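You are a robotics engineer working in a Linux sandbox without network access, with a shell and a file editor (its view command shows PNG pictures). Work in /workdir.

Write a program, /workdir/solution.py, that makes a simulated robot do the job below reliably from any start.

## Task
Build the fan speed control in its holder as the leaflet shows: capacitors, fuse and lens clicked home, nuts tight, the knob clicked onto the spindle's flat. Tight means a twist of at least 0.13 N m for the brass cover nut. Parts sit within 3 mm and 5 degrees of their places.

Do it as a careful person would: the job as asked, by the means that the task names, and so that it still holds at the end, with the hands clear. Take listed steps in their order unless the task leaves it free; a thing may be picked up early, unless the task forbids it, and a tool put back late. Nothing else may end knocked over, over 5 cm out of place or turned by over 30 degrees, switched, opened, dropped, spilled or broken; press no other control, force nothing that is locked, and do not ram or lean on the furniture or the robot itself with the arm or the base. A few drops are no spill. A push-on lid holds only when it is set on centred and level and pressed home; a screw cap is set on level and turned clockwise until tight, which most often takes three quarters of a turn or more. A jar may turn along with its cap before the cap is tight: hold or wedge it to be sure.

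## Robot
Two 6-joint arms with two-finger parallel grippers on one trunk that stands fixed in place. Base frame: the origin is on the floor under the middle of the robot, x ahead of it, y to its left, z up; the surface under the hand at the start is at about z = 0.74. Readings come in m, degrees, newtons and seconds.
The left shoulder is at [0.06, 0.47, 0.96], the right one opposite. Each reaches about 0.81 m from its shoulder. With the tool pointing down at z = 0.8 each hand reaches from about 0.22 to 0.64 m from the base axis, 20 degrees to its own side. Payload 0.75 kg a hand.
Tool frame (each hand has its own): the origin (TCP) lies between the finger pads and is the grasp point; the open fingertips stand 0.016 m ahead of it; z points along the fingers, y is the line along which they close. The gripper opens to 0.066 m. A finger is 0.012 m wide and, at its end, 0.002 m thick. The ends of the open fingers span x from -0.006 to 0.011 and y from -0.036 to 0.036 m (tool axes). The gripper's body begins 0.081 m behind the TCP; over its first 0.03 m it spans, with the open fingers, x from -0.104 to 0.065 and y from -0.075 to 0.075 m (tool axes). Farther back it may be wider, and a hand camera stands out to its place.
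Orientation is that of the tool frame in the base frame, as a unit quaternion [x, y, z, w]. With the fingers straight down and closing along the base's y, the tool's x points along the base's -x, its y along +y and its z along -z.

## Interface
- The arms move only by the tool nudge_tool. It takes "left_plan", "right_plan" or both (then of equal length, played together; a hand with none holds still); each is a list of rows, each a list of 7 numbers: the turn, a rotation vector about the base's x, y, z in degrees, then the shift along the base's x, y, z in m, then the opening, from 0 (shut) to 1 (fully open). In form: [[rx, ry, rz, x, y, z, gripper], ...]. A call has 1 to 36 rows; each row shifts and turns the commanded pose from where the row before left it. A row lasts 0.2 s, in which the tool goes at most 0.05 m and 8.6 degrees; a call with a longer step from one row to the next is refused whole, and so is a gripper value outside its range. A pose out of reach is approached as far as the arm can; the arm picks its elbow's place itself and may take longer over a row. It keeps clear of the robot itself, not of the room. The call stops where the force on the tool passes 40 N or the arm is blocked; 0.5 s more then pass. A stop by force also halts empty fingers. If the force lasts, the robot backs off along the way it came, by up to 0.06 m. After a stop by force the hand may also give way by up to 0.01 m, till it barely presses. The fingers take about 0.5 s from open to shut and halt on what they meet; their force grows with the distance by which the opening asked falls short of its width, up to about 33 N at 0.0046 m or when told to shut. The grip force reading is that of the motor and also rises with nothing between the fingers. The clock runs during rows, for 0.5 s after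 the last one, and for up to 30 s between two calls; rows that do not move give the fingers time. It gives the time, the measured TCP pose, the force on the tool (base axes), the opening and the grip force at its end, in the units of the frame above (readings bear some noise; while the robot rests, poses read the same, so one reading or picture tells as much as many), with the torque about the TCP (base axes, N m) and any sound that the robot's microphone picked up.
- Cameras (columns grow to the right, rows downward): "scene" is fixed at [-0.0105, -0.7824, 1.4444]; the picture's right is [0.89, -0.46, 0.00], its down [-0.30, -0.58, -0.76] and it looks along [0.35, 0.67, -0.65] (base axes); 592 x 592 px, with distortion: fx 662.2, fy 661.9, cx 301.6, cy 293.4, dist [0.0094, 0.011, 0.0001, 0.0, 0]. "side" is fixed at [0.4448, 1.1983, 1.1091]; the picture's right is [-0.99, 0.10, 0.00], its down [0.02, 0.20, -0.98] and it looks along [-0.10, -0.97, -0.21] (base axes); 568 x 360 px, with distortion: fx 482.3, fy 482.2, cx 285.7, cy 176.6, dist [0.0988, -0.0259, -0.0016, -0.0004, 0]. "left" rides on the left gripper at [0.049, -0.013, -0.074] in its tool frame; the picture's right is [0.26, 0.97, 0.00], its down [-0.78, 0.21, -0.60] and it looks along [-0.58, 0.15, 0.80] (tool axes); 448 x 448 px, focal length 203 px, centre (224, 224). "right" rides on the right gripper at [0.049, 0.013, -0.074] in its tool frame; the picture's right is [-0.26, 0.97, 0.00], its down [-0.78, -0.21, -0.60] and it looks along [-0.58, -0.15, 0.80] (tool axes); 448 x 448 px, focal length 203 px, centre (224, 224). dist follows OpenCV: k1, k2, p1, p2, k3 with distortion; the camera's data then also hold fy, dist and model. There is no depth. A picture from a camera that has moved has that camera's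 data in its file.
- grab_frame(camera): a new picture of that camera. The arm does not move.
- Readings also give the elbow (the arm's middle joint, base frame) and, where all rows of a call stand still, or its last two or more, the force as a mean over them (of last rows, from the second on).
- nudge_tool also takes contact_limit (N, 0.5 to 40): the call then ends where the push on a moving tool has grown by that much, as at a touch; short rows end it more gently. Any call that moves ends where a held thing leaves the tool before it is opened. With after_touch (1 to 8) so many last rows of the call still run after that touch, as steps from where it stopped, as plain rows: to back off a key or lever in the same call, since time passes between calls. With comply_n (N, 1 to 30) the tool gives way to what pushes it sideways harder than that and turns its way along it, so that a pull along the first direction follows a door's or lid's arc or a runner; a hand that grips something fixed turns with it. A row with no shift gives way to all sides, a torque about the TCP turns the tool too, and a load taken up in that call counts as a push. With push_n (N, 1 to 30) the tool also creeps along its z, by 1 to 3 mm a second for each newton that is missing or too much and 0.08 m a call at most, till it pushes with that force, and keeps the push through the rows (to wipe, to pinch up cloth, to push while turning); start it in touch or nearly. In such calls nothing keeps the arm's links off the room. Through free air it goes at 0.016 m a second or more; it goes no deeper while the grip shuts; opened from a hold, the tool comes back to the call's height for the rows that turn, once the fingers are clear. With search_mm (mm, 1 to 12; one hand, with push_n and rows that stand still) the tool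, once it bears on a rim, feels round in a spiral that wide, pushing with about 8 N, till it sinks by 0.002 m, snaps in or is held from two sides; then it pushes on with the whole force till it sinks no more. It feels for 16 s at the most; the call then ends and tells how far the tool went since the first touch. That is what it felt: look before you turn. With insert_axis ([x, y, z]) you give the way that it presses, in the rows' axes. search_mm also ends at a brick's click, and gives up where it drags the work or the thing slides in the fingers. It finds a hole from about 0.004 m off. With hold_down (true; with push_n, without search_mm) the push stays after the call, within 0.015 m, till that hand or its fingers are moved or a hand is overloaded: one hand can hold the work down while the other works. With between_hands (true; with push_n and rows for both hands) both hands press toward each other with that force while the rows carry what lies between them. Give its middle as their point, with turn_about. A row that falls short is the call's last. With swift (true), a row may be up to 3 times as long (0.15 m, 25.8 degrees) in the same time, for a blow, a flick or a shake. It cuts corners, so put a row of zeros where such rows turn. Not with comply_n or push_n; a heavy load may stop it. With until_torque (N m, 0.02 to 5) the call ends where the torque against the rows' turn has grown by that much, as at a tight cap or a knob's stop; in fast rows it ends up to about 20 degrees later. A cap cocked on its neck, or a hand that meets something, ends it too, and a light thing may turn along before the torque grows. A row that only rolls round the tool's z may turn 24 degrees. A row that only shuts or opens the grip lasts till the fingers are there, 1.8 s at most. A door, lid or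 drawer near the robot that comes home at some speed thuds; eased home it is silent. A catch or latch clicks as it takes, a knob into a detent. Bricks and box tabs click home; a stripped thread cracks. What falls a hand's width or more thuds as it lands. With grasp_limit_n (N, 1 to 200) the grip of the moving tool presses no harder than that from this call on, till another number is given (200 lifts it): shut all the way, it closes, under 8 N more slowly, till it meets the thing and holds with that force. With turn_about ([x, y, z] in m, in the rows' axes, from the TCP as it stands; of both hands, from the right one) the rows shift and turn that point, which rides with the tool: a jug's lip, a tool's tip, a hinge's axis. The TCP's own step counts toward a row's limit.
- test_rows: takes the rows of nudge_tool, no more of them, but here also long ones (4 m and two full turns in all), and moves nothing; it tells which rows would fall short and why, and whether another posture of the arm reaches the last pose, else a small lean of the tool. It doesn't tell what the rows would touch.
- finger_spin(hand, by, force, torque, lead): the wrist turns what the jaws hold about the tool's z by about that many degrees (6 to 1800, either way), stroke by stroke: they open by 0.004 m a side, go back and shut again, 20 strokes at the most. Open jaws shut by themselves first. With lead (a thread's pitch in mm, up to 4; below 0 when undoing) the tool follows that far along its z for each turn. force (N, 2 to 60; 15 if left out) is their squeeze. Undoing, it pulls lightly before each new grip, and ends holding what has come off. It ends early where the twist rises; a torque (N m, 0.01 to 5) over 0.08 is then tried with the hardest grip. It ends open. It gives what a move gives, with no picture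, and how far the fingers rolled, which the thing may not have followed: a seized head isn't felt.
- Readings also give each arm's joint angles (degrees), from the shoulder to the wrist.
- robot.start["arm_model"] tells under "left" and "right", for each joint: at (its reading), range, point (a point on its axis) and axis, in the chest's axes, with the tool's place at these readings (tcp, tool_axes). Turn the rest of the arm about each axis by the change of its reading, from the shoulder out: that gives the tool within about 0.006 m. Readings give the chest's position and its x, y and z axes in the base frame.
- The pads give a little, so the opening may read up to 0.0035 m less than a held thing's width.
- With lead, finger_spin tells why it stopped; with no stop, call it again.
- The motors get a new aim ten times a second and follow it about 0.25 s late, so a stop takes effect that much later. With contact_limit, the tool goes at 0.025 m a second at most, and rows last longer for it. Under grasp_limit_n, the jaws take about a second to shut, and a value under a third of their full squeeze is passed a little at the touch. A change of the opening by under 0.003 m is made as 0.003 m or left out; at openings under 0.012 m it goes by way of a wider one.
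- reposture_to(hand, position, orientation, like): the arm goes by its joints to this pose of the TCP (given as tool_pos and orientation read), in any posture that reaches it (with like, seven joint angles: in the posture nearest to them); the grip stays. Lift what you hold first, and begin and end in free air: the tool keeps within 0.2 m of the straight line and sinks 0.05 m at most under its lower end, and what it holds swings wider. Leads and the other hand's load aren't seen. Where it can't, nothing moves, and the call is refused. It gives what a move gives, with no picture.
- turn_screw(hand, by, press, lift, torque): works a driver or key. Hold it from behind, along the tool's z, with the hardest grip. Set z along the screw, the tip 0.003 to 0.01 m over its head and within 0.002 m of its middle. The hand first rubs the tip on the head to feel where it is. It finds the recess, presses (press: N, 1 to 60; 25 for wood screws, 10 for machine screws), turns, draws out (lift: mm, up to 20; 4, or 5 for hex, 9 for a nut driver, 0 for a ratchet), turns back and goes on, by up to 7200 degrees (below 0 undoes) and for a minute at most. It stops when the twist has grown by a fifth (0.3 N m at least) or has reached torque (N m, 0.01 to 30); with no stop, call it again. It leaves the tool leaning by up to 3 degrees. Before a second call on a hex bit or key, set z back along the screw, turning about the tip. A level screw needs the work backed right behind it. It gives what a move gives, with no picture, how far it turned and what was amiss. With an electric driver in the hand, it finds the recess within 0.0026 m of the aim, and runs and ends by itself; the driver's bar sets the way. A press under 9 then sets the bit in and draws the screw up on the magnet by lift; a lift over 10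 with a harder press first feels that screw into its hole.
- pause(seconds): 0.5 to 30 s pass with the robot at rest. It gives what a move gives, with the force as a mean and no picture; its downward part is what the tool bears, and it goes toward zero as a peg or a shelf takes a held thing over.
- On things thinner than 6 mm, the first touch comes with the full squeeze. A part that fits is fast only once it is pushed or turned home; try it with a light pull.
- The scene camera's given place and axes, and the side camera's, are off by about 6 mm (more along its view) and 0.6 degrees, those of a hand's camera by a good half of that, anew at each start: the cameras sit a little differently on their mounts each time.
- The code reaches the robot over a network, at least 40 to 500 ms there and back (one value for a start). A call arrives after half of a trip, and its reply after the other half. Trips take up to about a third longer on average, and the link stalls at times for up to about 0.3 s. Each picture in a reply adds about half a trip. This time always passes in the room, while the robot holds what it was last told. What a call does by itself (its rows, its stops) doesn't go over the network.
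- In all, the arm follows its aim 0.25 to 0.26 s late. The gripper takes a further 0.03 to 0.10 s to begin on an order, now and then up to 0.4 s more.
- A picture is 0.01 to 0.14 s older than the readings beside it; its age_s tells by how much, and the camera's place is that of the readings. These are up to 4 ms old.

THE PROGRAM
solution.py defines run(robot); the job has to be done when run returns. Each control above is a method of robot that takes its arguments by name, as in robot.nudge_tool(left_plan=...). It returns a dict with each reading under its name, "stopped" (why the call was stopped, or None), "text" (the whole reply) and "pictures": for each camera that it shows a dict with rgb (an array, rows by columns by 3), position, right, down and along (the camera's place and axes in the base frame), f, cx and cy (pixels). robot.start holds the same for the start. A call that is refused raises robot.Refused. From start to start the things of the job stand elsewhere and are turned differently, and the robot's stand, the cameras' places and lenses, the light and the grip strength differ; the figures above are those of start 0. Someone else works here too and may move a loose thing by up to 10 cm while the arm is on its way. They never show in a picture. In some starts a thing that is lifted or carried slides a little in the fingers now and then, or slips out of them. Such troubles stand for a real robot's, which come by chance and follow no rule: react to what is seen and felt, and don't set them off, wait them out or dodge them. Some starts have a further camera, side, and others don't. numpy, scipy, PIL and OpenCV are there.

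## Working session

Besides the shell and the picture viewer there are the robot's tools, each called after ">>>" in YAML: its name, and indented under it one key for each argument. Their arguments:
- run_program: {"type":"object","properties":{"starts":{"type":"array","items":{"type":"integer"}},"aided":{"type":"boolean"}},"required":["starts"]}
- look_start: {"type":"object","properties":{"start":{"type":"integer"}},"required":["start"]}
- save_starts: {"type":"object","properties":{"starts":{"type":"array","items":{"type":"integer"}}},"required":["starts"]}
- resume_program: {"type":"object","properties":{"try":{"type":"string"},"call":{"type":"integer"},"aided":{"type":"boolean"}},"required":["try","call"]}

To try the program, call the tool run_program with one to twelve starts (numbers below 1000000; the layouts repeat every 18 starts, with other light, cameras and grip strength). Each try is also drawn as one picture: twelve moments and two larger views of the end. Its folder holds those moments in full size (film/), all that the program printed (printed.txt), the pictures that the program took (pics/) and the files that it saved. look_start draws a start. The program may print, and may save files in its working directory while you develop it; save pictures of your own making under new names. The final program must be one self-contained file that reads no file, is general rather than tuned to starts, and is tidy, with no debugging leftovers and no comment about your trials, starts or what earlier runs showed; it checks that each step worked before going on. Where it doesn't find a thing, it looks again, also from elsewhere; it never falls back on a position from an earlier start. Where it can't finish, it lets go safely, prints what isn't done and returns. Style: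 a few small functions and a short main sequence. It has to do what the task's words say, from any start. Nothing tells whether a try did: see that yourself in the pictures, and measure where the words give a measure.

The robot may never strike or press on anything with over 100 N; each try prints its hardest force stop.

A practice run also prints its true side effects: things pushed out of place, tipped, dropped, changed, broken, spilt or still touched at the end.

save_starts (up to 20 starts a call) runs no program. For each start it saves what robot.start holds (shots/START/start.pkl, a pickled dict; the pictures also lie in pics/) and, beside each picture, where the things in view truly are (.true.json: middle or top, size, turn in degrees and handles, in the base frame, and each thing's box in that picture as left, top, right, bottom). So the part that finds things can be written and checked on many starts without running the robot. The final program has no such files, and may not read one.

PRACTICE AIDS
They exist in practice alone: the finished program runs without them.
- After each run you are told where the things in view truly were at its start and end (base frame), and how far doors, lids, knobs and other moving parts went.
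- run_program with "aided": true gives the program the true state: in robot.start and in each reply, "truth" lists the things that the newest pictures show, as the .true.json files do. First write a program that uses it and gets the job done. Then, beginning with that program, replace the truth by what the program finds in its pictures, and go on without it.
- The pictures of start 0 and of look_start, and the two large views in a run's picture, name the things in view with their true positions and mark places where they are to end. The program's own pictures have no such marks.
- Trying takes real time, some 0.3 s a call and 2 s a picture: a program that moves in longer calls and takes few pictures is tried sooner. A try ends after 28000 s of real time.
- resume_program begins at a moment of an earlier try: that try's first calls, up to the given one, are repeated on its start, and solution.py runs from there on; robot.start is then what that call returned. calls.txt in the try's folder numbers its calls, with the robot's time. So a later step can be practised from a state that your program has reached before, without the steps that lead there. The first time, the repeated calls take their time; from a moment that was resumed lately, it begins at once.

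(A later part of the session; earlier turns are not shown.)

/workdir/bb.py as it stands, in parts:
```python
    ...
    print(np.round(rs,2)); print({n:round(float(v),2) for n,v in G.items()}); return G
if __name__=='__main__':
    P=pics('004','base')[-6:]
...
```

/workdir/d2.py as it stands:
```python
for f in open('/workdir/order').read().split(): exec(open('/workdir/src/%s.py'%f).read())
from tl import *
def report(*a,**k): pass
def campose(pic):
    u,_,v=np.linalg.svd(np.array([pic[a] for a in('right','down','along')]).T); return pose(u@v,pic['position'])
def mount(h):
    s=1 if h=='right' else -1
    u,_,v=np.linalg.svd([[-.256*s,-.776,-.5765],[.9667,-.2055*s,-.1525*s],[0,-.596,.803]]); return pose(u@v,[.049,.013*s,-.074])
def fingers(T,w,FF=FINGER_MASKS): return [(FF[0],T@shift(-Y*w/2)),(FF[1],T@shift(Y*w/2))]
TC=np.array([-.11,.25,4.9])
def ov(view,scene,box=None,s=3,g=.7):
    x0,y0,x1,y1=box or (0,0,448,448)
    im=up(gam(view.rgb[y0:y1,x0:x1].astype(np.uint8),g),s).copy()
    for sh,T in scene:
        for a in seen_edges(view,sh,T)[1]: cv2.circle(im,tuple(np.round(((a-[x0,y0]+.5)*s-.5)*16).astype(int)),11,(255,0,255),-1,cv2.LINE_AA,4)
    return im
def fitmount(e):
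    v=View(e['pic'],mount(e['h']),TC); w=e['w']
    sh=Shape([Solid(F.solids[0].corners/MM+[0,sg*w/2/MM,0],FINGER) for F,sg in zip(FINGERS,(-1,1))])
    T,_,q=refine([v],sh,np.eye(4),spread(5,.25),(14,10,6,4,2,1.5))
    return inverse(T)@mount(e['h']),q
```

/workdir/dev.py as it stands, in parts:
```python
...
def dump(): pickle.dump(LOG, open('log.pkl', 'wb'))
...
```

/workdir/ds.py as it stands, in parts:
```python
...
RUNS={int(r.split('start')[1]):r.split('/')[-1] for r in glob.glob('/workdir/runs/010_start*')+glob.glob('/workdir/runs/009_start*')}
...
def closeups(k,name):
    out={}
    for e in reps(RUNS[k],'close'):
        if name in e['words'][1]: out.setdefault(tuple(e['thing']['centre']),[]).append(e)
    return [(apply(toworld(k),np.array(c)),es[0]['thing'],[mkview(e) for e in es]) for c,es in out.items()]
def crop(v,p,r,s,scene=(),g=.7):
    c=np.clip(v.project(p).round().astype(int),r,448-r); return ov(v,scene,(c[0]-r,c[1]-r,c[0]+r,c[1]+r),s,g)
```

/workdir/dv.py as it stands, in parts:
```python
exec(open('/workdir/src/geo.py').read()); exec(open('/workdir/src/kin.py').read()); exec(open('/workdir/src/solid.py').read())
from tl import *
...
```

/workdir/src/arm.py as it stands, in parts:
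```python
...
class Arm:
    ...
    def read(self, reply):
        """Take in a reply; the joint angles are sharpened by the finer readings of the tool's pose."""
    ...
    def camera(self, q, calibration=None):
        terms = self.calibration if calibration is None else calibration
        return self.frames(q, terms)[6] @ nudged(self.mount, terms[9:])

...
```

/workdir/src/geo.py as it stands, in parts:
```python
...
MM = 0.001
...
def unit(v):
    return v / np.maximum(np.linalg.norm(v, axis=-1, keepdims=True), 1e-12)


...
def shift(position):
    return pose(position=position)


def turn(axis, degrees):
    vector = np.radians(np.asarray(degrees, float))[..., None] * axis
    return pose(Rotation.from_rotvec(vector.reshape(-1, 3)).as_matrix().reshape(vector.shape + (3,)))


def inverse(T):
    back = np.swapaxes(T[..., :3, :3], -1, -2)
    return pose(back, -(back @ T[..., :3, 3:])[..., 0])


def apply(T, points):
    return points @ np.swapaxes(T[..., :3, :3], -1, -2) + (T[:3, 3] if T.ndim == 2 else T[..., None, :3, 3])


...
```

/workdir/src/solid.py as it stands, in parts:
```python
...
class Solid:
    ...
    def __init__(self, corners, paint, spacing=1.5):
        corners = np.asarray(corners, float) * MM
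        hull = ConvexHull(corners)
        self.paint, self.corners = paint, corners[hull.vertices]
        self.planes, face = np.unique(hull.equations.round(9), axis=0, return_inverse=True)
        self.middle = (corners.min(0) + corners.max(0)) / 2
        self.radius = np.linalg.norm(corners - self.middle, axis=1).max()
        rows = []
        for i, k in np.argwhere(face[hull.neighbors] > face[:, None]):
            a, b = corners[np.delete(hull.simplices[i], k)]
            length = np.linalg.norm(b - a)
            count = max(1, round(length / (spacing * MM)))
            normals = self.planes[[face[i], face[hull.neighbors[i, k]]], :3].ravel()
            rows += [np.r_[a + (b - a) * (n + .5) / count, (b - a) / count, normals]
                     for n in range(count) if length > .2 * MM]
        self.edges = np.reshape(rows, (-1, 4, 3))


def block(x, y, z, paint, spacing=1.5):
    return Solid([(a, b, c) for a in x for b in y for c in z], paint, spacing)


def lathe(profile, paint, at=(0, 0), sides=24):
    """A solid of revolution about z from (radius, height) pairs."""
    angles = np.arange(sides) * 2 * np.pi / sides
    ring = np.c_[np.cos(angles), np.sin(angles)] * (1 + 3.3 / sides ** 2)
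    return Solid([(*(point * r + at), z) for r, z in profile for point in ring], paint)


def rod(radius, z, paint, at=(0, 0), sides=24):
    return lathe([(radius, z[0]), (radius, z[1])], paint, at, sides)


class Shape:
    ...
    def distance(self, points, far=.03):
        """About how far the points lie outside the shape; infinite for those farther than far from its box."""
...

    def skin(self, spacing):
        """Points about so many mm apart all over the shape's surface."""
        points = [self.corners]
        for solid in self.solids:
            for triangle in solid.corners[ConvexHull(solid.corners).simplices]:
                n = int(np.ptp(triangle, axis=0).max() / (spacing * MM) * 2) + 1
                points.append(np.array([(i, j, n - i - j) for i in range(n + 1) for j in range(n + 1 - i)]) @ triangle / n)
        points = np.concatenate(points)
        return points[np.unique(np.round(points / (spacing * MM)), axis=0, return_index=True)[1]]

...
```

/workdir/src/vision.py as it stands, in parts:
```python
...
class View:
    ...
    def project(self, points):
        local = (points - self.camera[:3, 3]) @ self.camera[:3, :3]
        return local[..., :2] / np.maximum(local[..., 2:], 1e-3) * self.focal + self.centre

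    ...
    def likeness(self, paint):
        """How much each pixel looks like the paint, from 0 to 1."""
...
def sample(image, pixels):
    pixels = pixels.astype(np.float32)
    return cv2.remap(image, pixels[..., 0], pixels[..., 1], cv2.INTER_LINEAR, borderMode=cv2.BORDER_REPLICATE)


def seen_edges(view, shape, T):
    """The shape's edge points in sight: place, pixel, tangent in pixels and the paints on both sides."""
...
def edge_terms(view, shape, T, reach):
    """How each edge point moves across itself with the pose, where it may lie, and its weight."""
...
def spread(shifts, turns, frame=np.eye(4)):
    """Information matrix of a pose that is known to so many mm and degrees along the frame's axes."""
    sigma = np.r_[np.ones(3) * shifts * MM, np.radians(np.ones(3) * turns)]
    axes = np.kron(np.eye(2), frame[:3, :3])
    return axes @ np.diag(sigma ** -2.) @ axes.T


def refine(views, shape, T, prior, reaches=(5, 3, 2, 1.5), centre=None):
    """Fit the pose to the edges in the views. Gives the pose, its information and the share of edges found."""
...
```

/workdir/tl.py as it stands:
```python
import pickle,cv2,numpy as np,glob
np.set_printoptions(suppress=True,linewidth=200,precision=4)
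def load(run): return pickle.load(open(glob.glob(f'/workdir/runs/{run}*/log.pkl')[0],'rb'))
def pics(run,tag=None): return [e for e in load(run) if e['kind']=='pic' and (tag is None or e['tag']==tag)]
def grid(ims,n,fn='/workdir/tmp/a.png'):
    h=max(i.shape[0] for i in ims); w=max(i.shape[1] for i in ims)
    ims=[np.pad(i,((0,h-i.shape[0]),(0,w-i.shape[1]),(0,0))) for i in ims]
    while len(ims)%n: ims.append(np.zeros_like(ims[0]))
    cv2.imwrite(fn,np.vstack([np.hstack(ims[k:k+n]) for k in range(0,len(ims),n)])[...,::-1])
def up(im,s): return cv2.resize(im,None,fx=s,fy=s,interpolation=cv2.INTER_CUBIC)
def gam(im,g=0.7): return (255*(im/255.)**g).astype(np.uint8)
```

View /workdir/tmp/a.png

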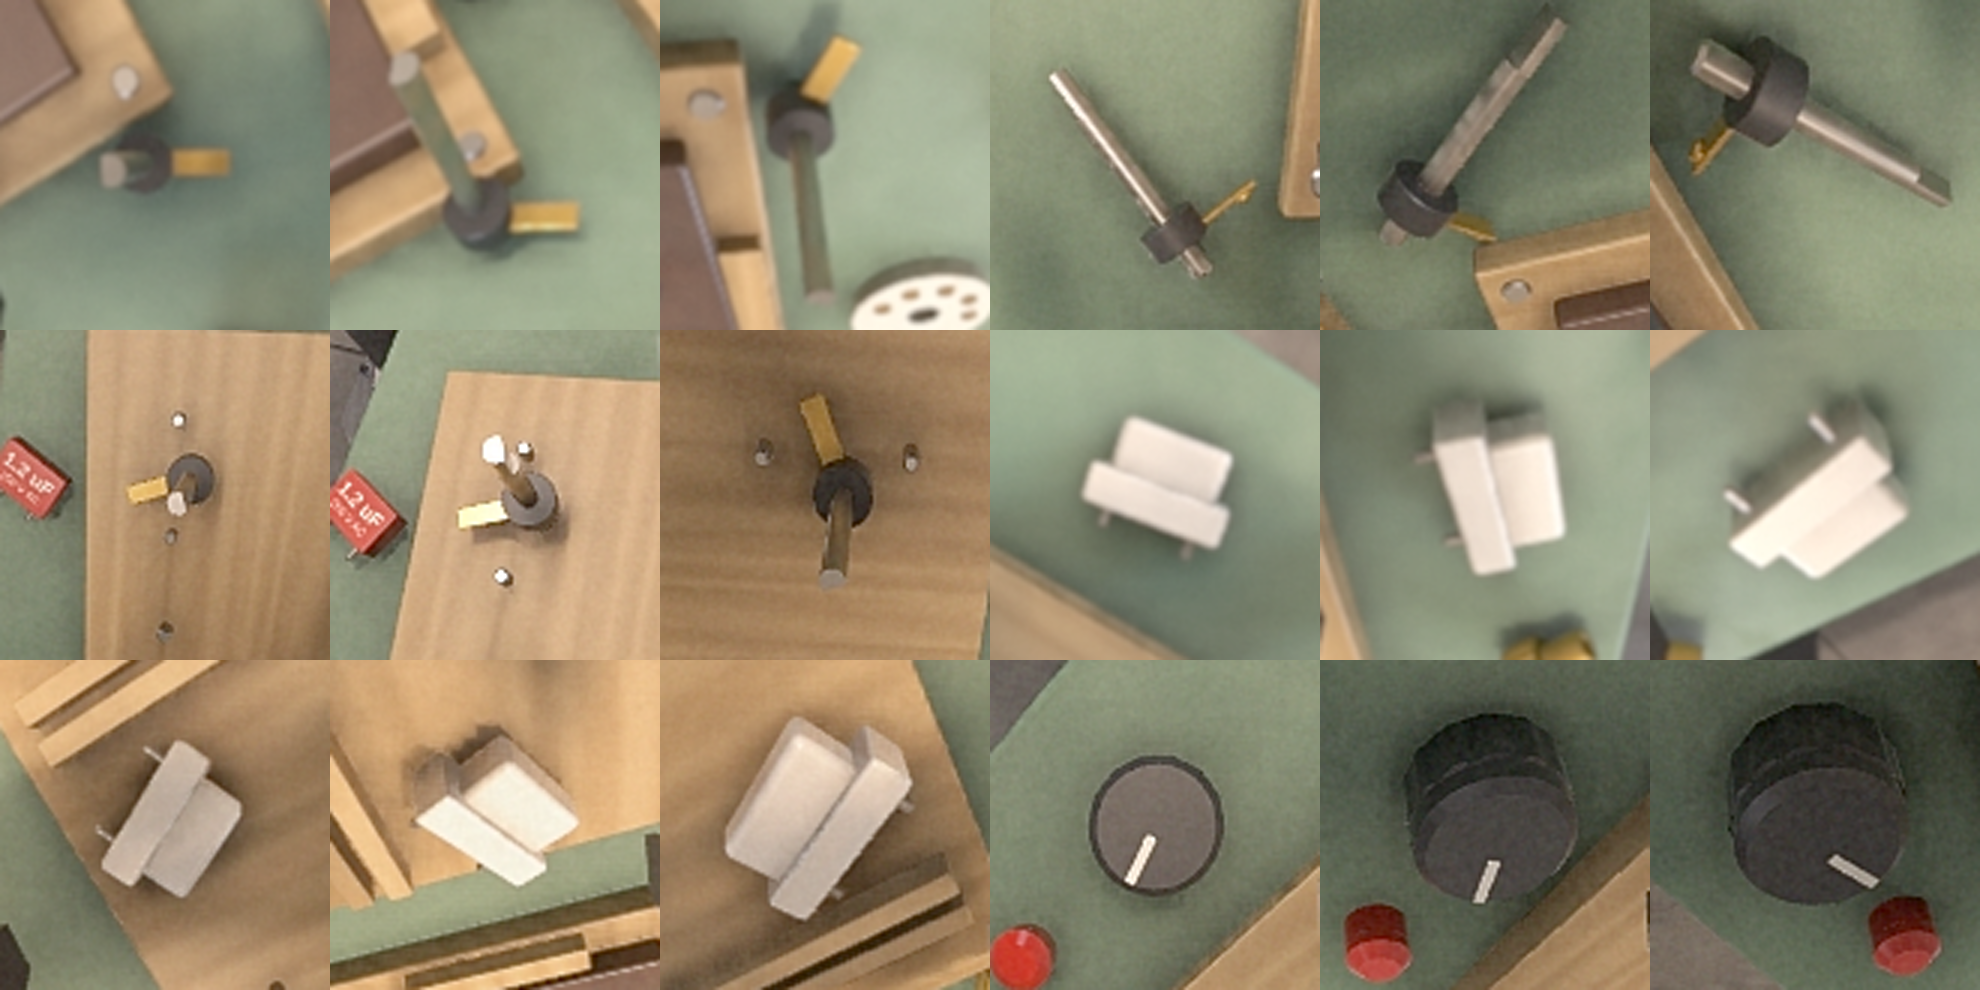

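```bash
cd /workdir && python - <<'E'
s=open('src/solid.py').read()
s=s.replace('''    def skin(self, spacing):''','''    @cached_property
    def patches(self):
        """Small pieces that make up the outer surface: their middles, normals times areas, and paints."""
        random, rows = np.random.default_rng(0), []
        area = np.prod(np.sort(self.high - self.low)[1:]) / 110
        for solid in self.solids:
            triangles = solid.corners[ConvexHull(solid.corners).simplices]
            normals = np.cross(triangles[:, 1] - triangles[:, 0], triangles[:, 2] - triangles[:, 0]) / 2
            normals *= np.sign(((triangles[:, 0] - solid.corners.mean(0)) * normals).sum(1))[:, None]
            areas = np.cumsum(np.linalg.norm(normals, axis=1))
            count = max(12, int(areas[-1] / area))
            picks = np.searchsorted(areas, (np.arange(count) + .5) / count * areas[-1])
            points = (random.dirichlet(np.ones(3), count)[:, None] @ triangles[picks])[:, 0]
            rows.append(np.c_[points, unit(normals[picks]) * areas[-1] / count, np.full(count, solid.paint)])
        rows = np.concatenate(rows)
        rows = rows[self.distance(rows[:, :3] + unit(rows[:, 3:6]) * .2 * MM) > .1 * MM]
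        return rows[:, :3], rows[:, 3:6], rows[:, 6].astype(int)

    def skin(self, spacing):''')
s=s.replace("        corners = np.asarray(corners, float) * MM\n","        corners = np.asarray(corners, float) * MM\n        self.raw = corners\n")
open('src/solid.py','w').write(s)
s=open('src/geo.py').read()
s="from functools import cached_property\n"+s
open('src/geo.py','w').write(s)
E
cat > specs.py <<'E'
from ds import *
UNK=-1
def cap(g,paint): return [block((-g['w']/2,g['w']/2),(-g['t']/2,g['t']/2),(0,g['h']),paint)]+[lathe([(g['r'],0),(g['r'],-g['l']+1),(g['r']*.5,-g['l'])],STEEL,(s*g['s']/2,0),8) for s in(-1,1)]
def disc(g):
    return [rod(g['R'],(0,g['h']),WHITE,sides=40),rod(g['ri'],(g['h']-.1,g['h']+.03),UNK),rod(g['rk'],(g['h']-.1,g['h']+.03),UNK,(-g['xk'],0),12)]+[rod(g['rc'],(g['h']-.1,g['h']+g['hc']),BRASS,(g['Rc']*np.cos(np.radians(g['a']*k)),g['Rc']*np.sin(np.radians(g['a']*k))),16) for k in range(-2,3)]
SPECS=dict(
 blue=(lambda g:cap(g,BLUE),dict(w=34,t=14,h=24,s=24,r=1.1,l=6),('w',)),
 yellow=(lambda g:cap(g,YELLOW),dict(w=30,t=12,h=21,s=20,r=1.1,l=6),('w',)),
 red=(lambda g:cap(g,RED),dict(w=26,t=11,h=18,s=16,r=1.1,l=6),('w',)),
 fuse=(lambda g:cap(g,WHITE)+[block((-g['w2']/2,g['w2']/2),(-g['t2']/2,g['t2']/2),(g['h'],g['h2']),WHITE)],dict(w=34,t=13,h=8.5,s=21,r=1.1,l=6,w2=26,t2=9,h2=21),('w',)),
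 nut=(lambda g:[rod(g['r'],(0,g['a']),BRASS),lathe([(g['R']-.8,g['a']),(g['R'],g['a']+1),(g['R'],g['h']-1),(g['R']-.8,g['h'])],BRASS),rod(g['ri'],(-.03,.1),UNK,sides=12)],dict(r=5.5,a=12,R=8.8,h=24,ri=2.8),('h',)),
 knob=(lambda g:[lathe([(g['R'],0),(g['R'],g['h']-g['c']),(g['R2'],g['h'])],BLACK,sides=32),block((g['x0'],g['x1']),(-g['p'],g['p']),(g['h']-.1,g['h']+.2),WHITE)],dict(R=15.8,R2=14,h=17.7,c=2,x0=3.5,x1=14,p=1.2),('h',)),
 lens=(lambda g:[lathe([(g['R'],0),(g['R'],g['a']),(g['R2'],g['h'])],RED)],dict(R=8,R2=5.5,a=11,h=14),('h',)),
 spring=(lambda g:[rod(g['R'],(0,g['h']),STEEL)],dict(R=6.3,h=16),('h',)),
 disc=(disc,dict(R=27,h=8,ri=6.6,rk=2.6,xk=18.7,rc=3.7,hc=.8,Rc=18.7,a=42),('h',)),
 spindle=(lambda g:[rod(g['r'],(0,g['a']),STEEL,sides=16),rod(g['R'],(g['a'],g['b']),BLACK),rod(g['r'],(g['b'],g['h']),STEEL,sides=16),block((g['R']-.5,g['x']),(-g['y'],g['y']),(g['z0'],g['z1']),BRASS)],dict(r=3,a=9,R=8,b=17,h=59,x=22,y=3,z0=10,z1=11),('h',)),
 cover=(lambda g:[block((-g['x'],g['x']),(-g['y'],g['y']),(0,g['h']),CREAM,3),rod(g['R'],(g['h'],g['h2']),CREAM,(0,g['by']),40),rod(g['ri'],(g['h2']-.1,g['h2']+.03),UNK,(0,g['by']),16),rod(g['rs'],(g['h'],g['hs']),CREAM,(g['sx'],g['sy']),16)]+[rod(g['rh'],(g['h']-.1,g['h']+.03),BLACK,(s*g['hx'],g['hy']),16) for s in(-1,1)],dict(x=55,y=85,h=39,R=27,h2=46,by=-38,ri=3.6,rs=4,hs=46,sx=12,sy=50,rh=3.4,hx=43.6,hy=8),('y',)),
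)
TRUE=dict(red='red film',cover='cream')
UP,FLAT=np.eye(4),turn(X,90)
RESTS=dict(blue=[FLAT],yellow=[FLAT],red=[FLAT],fuse=[FLAT],nut=[turn(X,90),turn(X,180)],knob=[UP],lens=[UP],spring=[UP,FLAT],disc=[UP],spindle=[UP,turn(X,96)],cover=[UP])
def agreement(views,shape,poses):
    points,normals,paints=shape.patches; gain=whole=0
    P=apply(poses,points); N=normals@np.swapaxes(poses[:,:3,:3],1,2)
    for v in views:
        w=np.maximum((unit(v.camera[:3,3]-P)*N).sum(-1),0); pix=v.project(P)
        for p in np.unique(paints[paints>=0]):
            k=paints==p; gain=gain+(w[:,k]*(sample(v.likeness(p),pix[:,k])-.35)).sum(1)*(.3 if p==STEEL else 1)
    return gain
def search(views,shape,rests,p,rng=np.random.default_rng(0)):
    C=shift(-shape.middle); out=[]
    for rest in rests:
        T=np.array([shift(p+[dx,dy,0])@turn(Z,y)@rest@C for y in range(0,360,15) for dx in(-.004,0,.004) for dy in(-.004,0,.004)])
        s=agreement(views,shape,T).reshape(24,-1); T=T.reshape(24,-1,4,4)[np.arange(24),s.argmax(1)]; s=s.max(1)
        for k in [k for k in np.argsort(-s) if s[k]>=max(s[k-1],s[(k+1)%24])][:3]: out.append(T[k])
    return out
def fit(name,shape,k):
    out=[]
    for p,t,vs in closeups(k,TRUE.get(name,name)):
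        if len(vs)<2: continue
        res=[refine(vs,shape,T,spread(5,15),(9,6,4,3,2,1.5,1.5)) for T in search(vs,shape,RESTS[name],p)]
        T,I,q=max(res,key=lambda r:r[2]); out.append(dict(k=k,p=p,t=t,vs=vs,T=T,q=q,alt=sorted([round(r[2],2) for r in res])[::-1]))
    return out
E
cat > tmp/f1.py <<'E'
from specs import *
import sys,time
R={}
for name in sys.argv[1:]:
    f,g,_=SPECS[name]; sh=Shape(f(g)); t0=time.time()
    R=[r for k in sorted(RUNS) for r in fit(name,sh,k)]
    print(name,round(time.time()-t0),[(r['k'],*map(float,r['alt'][:2])) for r in R])
    pickle.dump([(r['k'],r['p'],r['T'],r['q']) for r in R],open(f'tmp/fit_{name}.pkl','wb'))
E
(./py tmp/f1.py blue yellow red fuse nut knob & ./py tmp/f1.py lens spring disc spindle cover; wait)
```

```text
lens 3 [(0, 0.66, 0.66), (1, 0.68, 0.68), (2, 0.69, 0.69), (4, 0.75, 0.75), (6, 0.77, 0.77), (8, 0.58, 0.58), (9, 0.76, 0.76), (11, 0.68, 0.67), (13, 0.52, 0.51), (16, 0.61, 0.61)]
spring 3 [(0, 0.61, 0.61), (1, 0.17, 0.16), (2, 0.54, 0.54), (4, 0.59, 0.58), (6, 0.62, 0.62), (8, 0.51, 0.5), (9, 0.63, 0.63), (11, 0.62, 0.59), (13, 0.52, 0.52), (16, 0.62, 0.6)]
disc 3 [(0, 0.45, 0.4), (1, 0.58, 0.51), (2, 0.51, 0.45), (4, 0.63, 0.54), (6, 0.54, 0.47), (8, 0.47, 0.45), (9, 0.59, 0.53), (11, 0.58, 0.5), (13, 0.4, 0.32), (16, 0.5, 0.45)]
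spindle 4 [(0, 0.64, 0.52), (1, 0.61, 0.47), (2, 0.35, 0.3), (4, 0.64, 0.52), (6, 0.72, 0.27), (8, 0.61, 0.47), (9, 0.64, 0.21), (11, 0.66, 0.48), (13, 0.57, 0.29), (16, 0.34, 0.27)]
cover 3 [(0, 0.61, 0.47), (1, 0.66, 0.18), (2, 0.57, 0.4), (4, 0.72, 0.54), (6, 0.67, 0.49), (8, 0.72, 0.55), (9, 0.67, 0.51), (11, 0.64, 0.48), (13, 0.64, 0.48), (16, 0.61, 0.1)]
blue 3 [(0, 0.58, 0.5), (1, 0.62, 0.57), (2, 0.59, 0.53), (4, 0.74, 0.63), (6, 0.69, 0.67), (8, 0.7, 0.58), (9, 0.7, 0.51), (11, 0.67, 0.56), (13, 0.54, 0.52), (16, 0.75, 0.61)]
yellow 3 [(0, 0.66, 0.48), (1, 0.73, 0.66), (2, 0.69, 0.6), (4, 0.81, 0.66), (6, 0.79, 0.64), (8, 0.73, 0.59), (9, 0.78, 0.57), (11, 0.69, 0.6), (13, 0.62, 0.46), (16, 0.75, 0.63)]
red 2 [(0, 0.65, 0.53), (1, 0.68, 0.57), (2, 0.63, 0.45), (4, 0.66, 0.55), (6, 0.76, 0.61), (8, 0.59, 0.54), (9, 0.68, 0.53), (11, 0.72, 0.33), (13, 0.57, 0.54), (16, 0.73, 0.68)]
fuse 3 [(0, 0.73, 0.36), (1, 0.58, 0.25), (2, 0.51, 0.31), (4, 0.59, 0.35), (6, 0.67, 0.34), (8, 0.59, 0.33), (9, 0.66, 0.37), (11, 0.66, 0.38), (13, 0.55, 0.26), (16, 0.61, 0.31)]
nut 7 [(0, 0.68, 0.5), (0, 0.59, 0.51), (1, 0.69, 0.47), (1, 0.73, 0.45), (2, 0.62, 0.41), (2, 0.59, 0.45), (4, 0.69, 0.45), (4, 0.67, 0.43), (6, 0.71, 0.5), (6, 0.74, 0.51), (8, 0.61, 0.44), (8, 0.63, 0.41), (9, 0.73, 0.51), (9, 0.7, 0.48), (11, 0.68, 0.42), (11, 0.71, 0.44), (13, 0.58, 0.36), (13, 0.55, 0.34), (16, 0.65, 0.51), (16, 0.72, 0.43)]
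knob 2 [(0, 0.41, 0.39), (1, 0.41, 0.41), (2, 0.38, 0.37), (4, 0.49, 0.49), (6, 0.49, 0.49), (8, 0.38, 0.32), (9, 0.44, 0.43), (11, 0.4, 0.39), (13, 0.29, 0.29), (16, 0.3, 0.3)]
```

```bash
cd /workdir && cat > tmp/f2.py <<'E'
from specs import *
import sys,time,json
def ends(shape):
    out=[]
    for s in shape.solids:
        for e in s.edges:
            d=unit(e[1]); t=(s.raw-e[0])@d; off=np.linalg.norm(s.raw-e[0]-t[:,None]*d,axis=1); c=np.flatnonzero(off<1e-7)
            a,b=c[t[c].argmin()],c[t[c].argmax()]; out.append((a,b,-t[a]/(t[b]-t[a])))
    return np.array(out)
def dimfit(f,g,fixed,inst,sched=(4,3,2.5,2,1.5,1.5)):
    names=[n for n in g if n not in fixed]; g=dict(g)
    for R in sched:
        sh=Shape(f(g)); E=ends(sh); a,b,u=E[:,0].astype(int),E[:,1].astype(int),E[:,2:]
        off=np.cumsum([0]+[len(s.raw) for s in sh.solids])[sh.owner]; raw=np.concatenate([s.raw for s in sh.solids]); D=[]
        for n in names:
            d=(np.concatenate([s.raw for s in f({**g,n:g[n]+.1})])-raw)/.1; D.append(d[a+off]*(1-u)+d[b+off]*u)
        D=np.array(D); H=np.eye(len(names))*3; bb=np.zeros(len(names))
        from scipy.spatial import cKDTree; tree=cKDTree(sh.edges[:,0])
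        for it in inst:
            T,_,it['q']=refine(it['vs'],sh,it['T'],spread(5,15),(R,)); it['T']=T; J=[];r=[];w=[]
            for vi,v in enumerate(it['vs']):
                pts=seen_edges(v,sh,T)[0]; sl,of,sc,we=edge_terms(v,sh,T,R); idx=tree.query(apply(inverse(T),pts))[1]
                be=sc*np.exp(-.5*(of/max(R/3,.6))**2); be/=be.sum(1,keepdims=True)+.08
                own=np.zeros((len(pts),3*len(it['vs']))); own[:,3*vi:3*vi+3]=sl[:,:3]
                J.append(np.c_[((D[:,idx]@T[:3,:3].T)*sl[:,:3]).sum(2).T,sl,own]); w.append(we*be.sum(1)); r.append((be*of).sum(1)/(be.sum(1)+1e-9))
            J,r,w=map(np.concatenate,(J,r,w)); n=len(names); A=J.T@(J*w[:,None]); c=J.T@(w*r)
            A[n:n+6,n:n+6]+=spread(5,15); A[n+6:,n+6:]+=np.eye(len(A)-n-6)/(.5*MM)**2*.25
            K=np.linalg.solve(A[n:,n:],np.c_[A[n:,:n],c[n:]]); H+=A[:n,:n]-A[:n,n:]@K[:,:-1]; bb+=c[:n]-A[:n,n:]@K[:,-1]
        for n,x in zip(names,np.linalg.solve(H,bb)): g[n]+=x
    return g
if __name__=='__main__':
  for name in sys.argv[1:]:
    f,g,fixed=SPECS[name]; inst=[]
    for k,p,T,q in pickle.load(open(f'tmp/fit_{name}.pkl','rb')):
        vs=[vs for p2,t,vs in closeups(k,TRUE.get(name,name)) if np.allclose(p,p2)][0]
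        if q>.28: inst.append(dict(k=k,p=p,T=T,vs=vs))
    g=dimfit(f,g,(),inst); sh=Shape(f(g))
    print(name,{n:round(float(v),2) for n,v in g.items()},np.round([i['q'] for i in inst],2))
    err=np.array([apply(i['T'],sh.middle)-i['p'] for i in inst])*1e3; print('   err',np.median(err,0).round(1),err.std(0).round(1),'low',np.round([(apply(i['T'],sh.corners)[:,2].min()-.74)*1e3 for i in inst],1))
    best=sorted(inst,key=lambda i:-i['q'])[:2]; r=150 if name=='cover' else 60 if name in('disc','spindle') else 40
    pickle.dump([cv2.resize(crop(v,apply(i['T'],sh.middle),r,4 if r<100 else 1,[(sh,i['T'])]),(320,320),interpolation=cv2.INTER_AREA) for i in best for v in i['vs']],open(f'tmp/im_{name}.pkl','wb'))
    pickle.dump([(i['k'],i['p'],i['T'],i['q']) for i in inst],open(f'tmp/fit_{name}.pkl','wb'))
E
(./py tmp/f2.py blue yellow red fuse nut knob & ./py tmp/f2.py lens spring disc spindle cover; wait); ./py - <<'E'
from tl import *
grid([i for n in 'blue fuse nut knob disc spindle cover'.split() for i in (pickle.load(open(f'tmp/im_{n}.pkl','rb'))*2)[:6]],6)
E
```

```text
lens {'R': 7.86, 'R2': 5.08, 'a': 10.14, 'h': 13.71} [0.7  0.78 0.77 0.8  0.79 0.67 0.79 0.8  0.63 0.62]
   err [-0.7  0.1 -3. ] [1.  0.6 0.7] low [-3.9 -2.7 -1.7 -3.2 -1.8  6.3 -3.5 -3.3  9.8 -3.4]
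spring {'R': 5.72, 'h': 14.77} [0.7  0.72 0.74 0.66 0.51 0.75 0.61 0.59 0.75]
   err [-1.2 -0.2 -2.7] [1.1 1.  1.4] low [-2.6 -0.9  8.1 -3.  -3.6 -3.9  8.6 -2.5  6.8]
disc {'R': 28.08, 'h': 8.4, 'ri': 6.49, 'rk': 2.38, 'xk': 19.01, 'rc': 3.64, 'hc': 0.32, 'Rc': 18.98, 'a': 39.99} [0.83 0.79 0.76 0.81 0.84 0.71 0.83 0.78 0.7  0.78]
   err [ 0.9  0.1 -1.7] [0.7 0.3 0.4] low [-3.  -2.8 -2.1 -2.4 -2.4 -2.1 -2.1 -2.  -2.3 -2.7]
spindle {'r': 2.84, 'a': 8.72, 'R': 7.87, 'b': 15.92, 'h': 58.09, 'x': 22.55, 'y': 3.11, 'z0': 10.52, 'z1': 10.68} [0.66 0.65 0.35 0.67 0.74 0.63 0.67 0.69 0.65 0.36]
   err [-0.7  0.5 -2.3] [1.5 0.5 1.3] low [12.3  9.7 -3.  -2.7 -2.4 -1.8 -2.5 -1.9 -2.3 -6.8]
cover {'x': 55.18, 'y': 85.05, 'h': 37.78, 'R': 26.8, 'h2': 45.74, 'by': -38.05, 'ri': 3.32, 'rs': 3.7, 'hs': 44.79, 'sx': 12.89, 'sy': 50.09, 'rh': 2.51, 'hx': 43.98, 'hy': 8.05} [0.67 0.7  0.6  0.74 0.72 0.76 0.74 0.67 0.7  0.66]
   err [ 1.3 -0.1 -3.3] [1.2 0.5 0.9] low [-2.  -3.7 -3.4 -3.7 -2.7 -3.5 -5.2 -2.5 -3.7 -4.1]
blue {'w': 33.58, 't': 13.28, 'h': 23.71, 's': 24.05, 'r': 0.9, 'l': 5.95} [0.64 0.69 0.6  0.76 0.71 0.74 0.75 0.7  0.63 0.79]
   err [ 0.1  0.5 -2.5] [1.  0.6 1. ] low [ 0.2 -2.8 -2.6 -3.1 -2.3 -2.6 -3.5 -2.2  9.8 -3.7]
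yellow {'w': 29.86, 't': 11.01, 'h': 20.92, 's': 20.02, 'r': 0.94, 'l': 5.72} [0.73 0.78 0.77 0.82 0.81 0.79 0.83 0.76 0.65 0.78]
   err [ 0.4  0.2 -2.8] [0.7 0.3 0.9] low [-1.9 -2.7 -0.3 -2.8 -3.4 -1.7 -1.3 -2.4 -2.8 -3.1]
red {'w': 25.63, 't': 9.86, 'h': 17.67, 's': 16.04, 'r': 0.91, 'l': 5.93} [0.75 0.77 0.76 0.7  0.76 0.72 0.75 0.77 0.65 0.75]
   err [-1.  -0.1 -2. ] [1.1 0.6 0.9] low [-1.  -2.4 -2.2 -2.  -1.1  9.8  8.7  8.8 -2.  -4.7]
fuse {'w': 33.73, 't': 11.75, 'h': 8.76, 's': 21.95, 'r': 0.9, 'l': 5.5, 'w2': 25.62, 't2': 7.29, 'h2': 20.84} [0.78 0.65 0.57 0.65 0.73 0.64 0.72 0.75 0.62 0.7 ]
   err [-1.   0.1 -2.4] [0.9 0.9 1. ] low [-3.1 -2.1 10.3 -1.7 -2.3 10.6 -3.4 -1.8 -1.6  8.1]
nut {'r': 5.44, 'a': 11.57, 'R': 8.76, 'h': 23.97, 'ri': 2.81} [0.7  0.58 0.7  0.76 0.62 0.61 0.69 0.69 0.74 0.75 0.61 0.64 0.73 0.71 0.7  0.71 0.6  0.57 0.68 0.72]
   err [-0.7  0.3 -2.9] [0.8 0.8 0.8] low [-4.1 -2.2 -3.  -2.7 -3.2 -1.9 -3.4 -3.2 -1.9 10.6  9.2 -3.  -3.7 -4.2 -3.1 -2.2 -1.7 -2.3 -2.6 -4.7]
knob {'R': 15.38, 'R2': 13.66, 'h': 17.2, 'c': 2.84, 'x0': 1.79, 'x1': 13.69, 'p': 1.45} [0.44 0.57 0.43 0.63 0.6  0.57 0.53 0.44 0.34 0.46]
   err [-0.5  0.2 -2.7] [0.9 0.6 0.7] low [-0.5 -2.6 -2.3 -2.6 -2.3 -3.1 -3.7 -2.1 -3.1 -1.3]
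```

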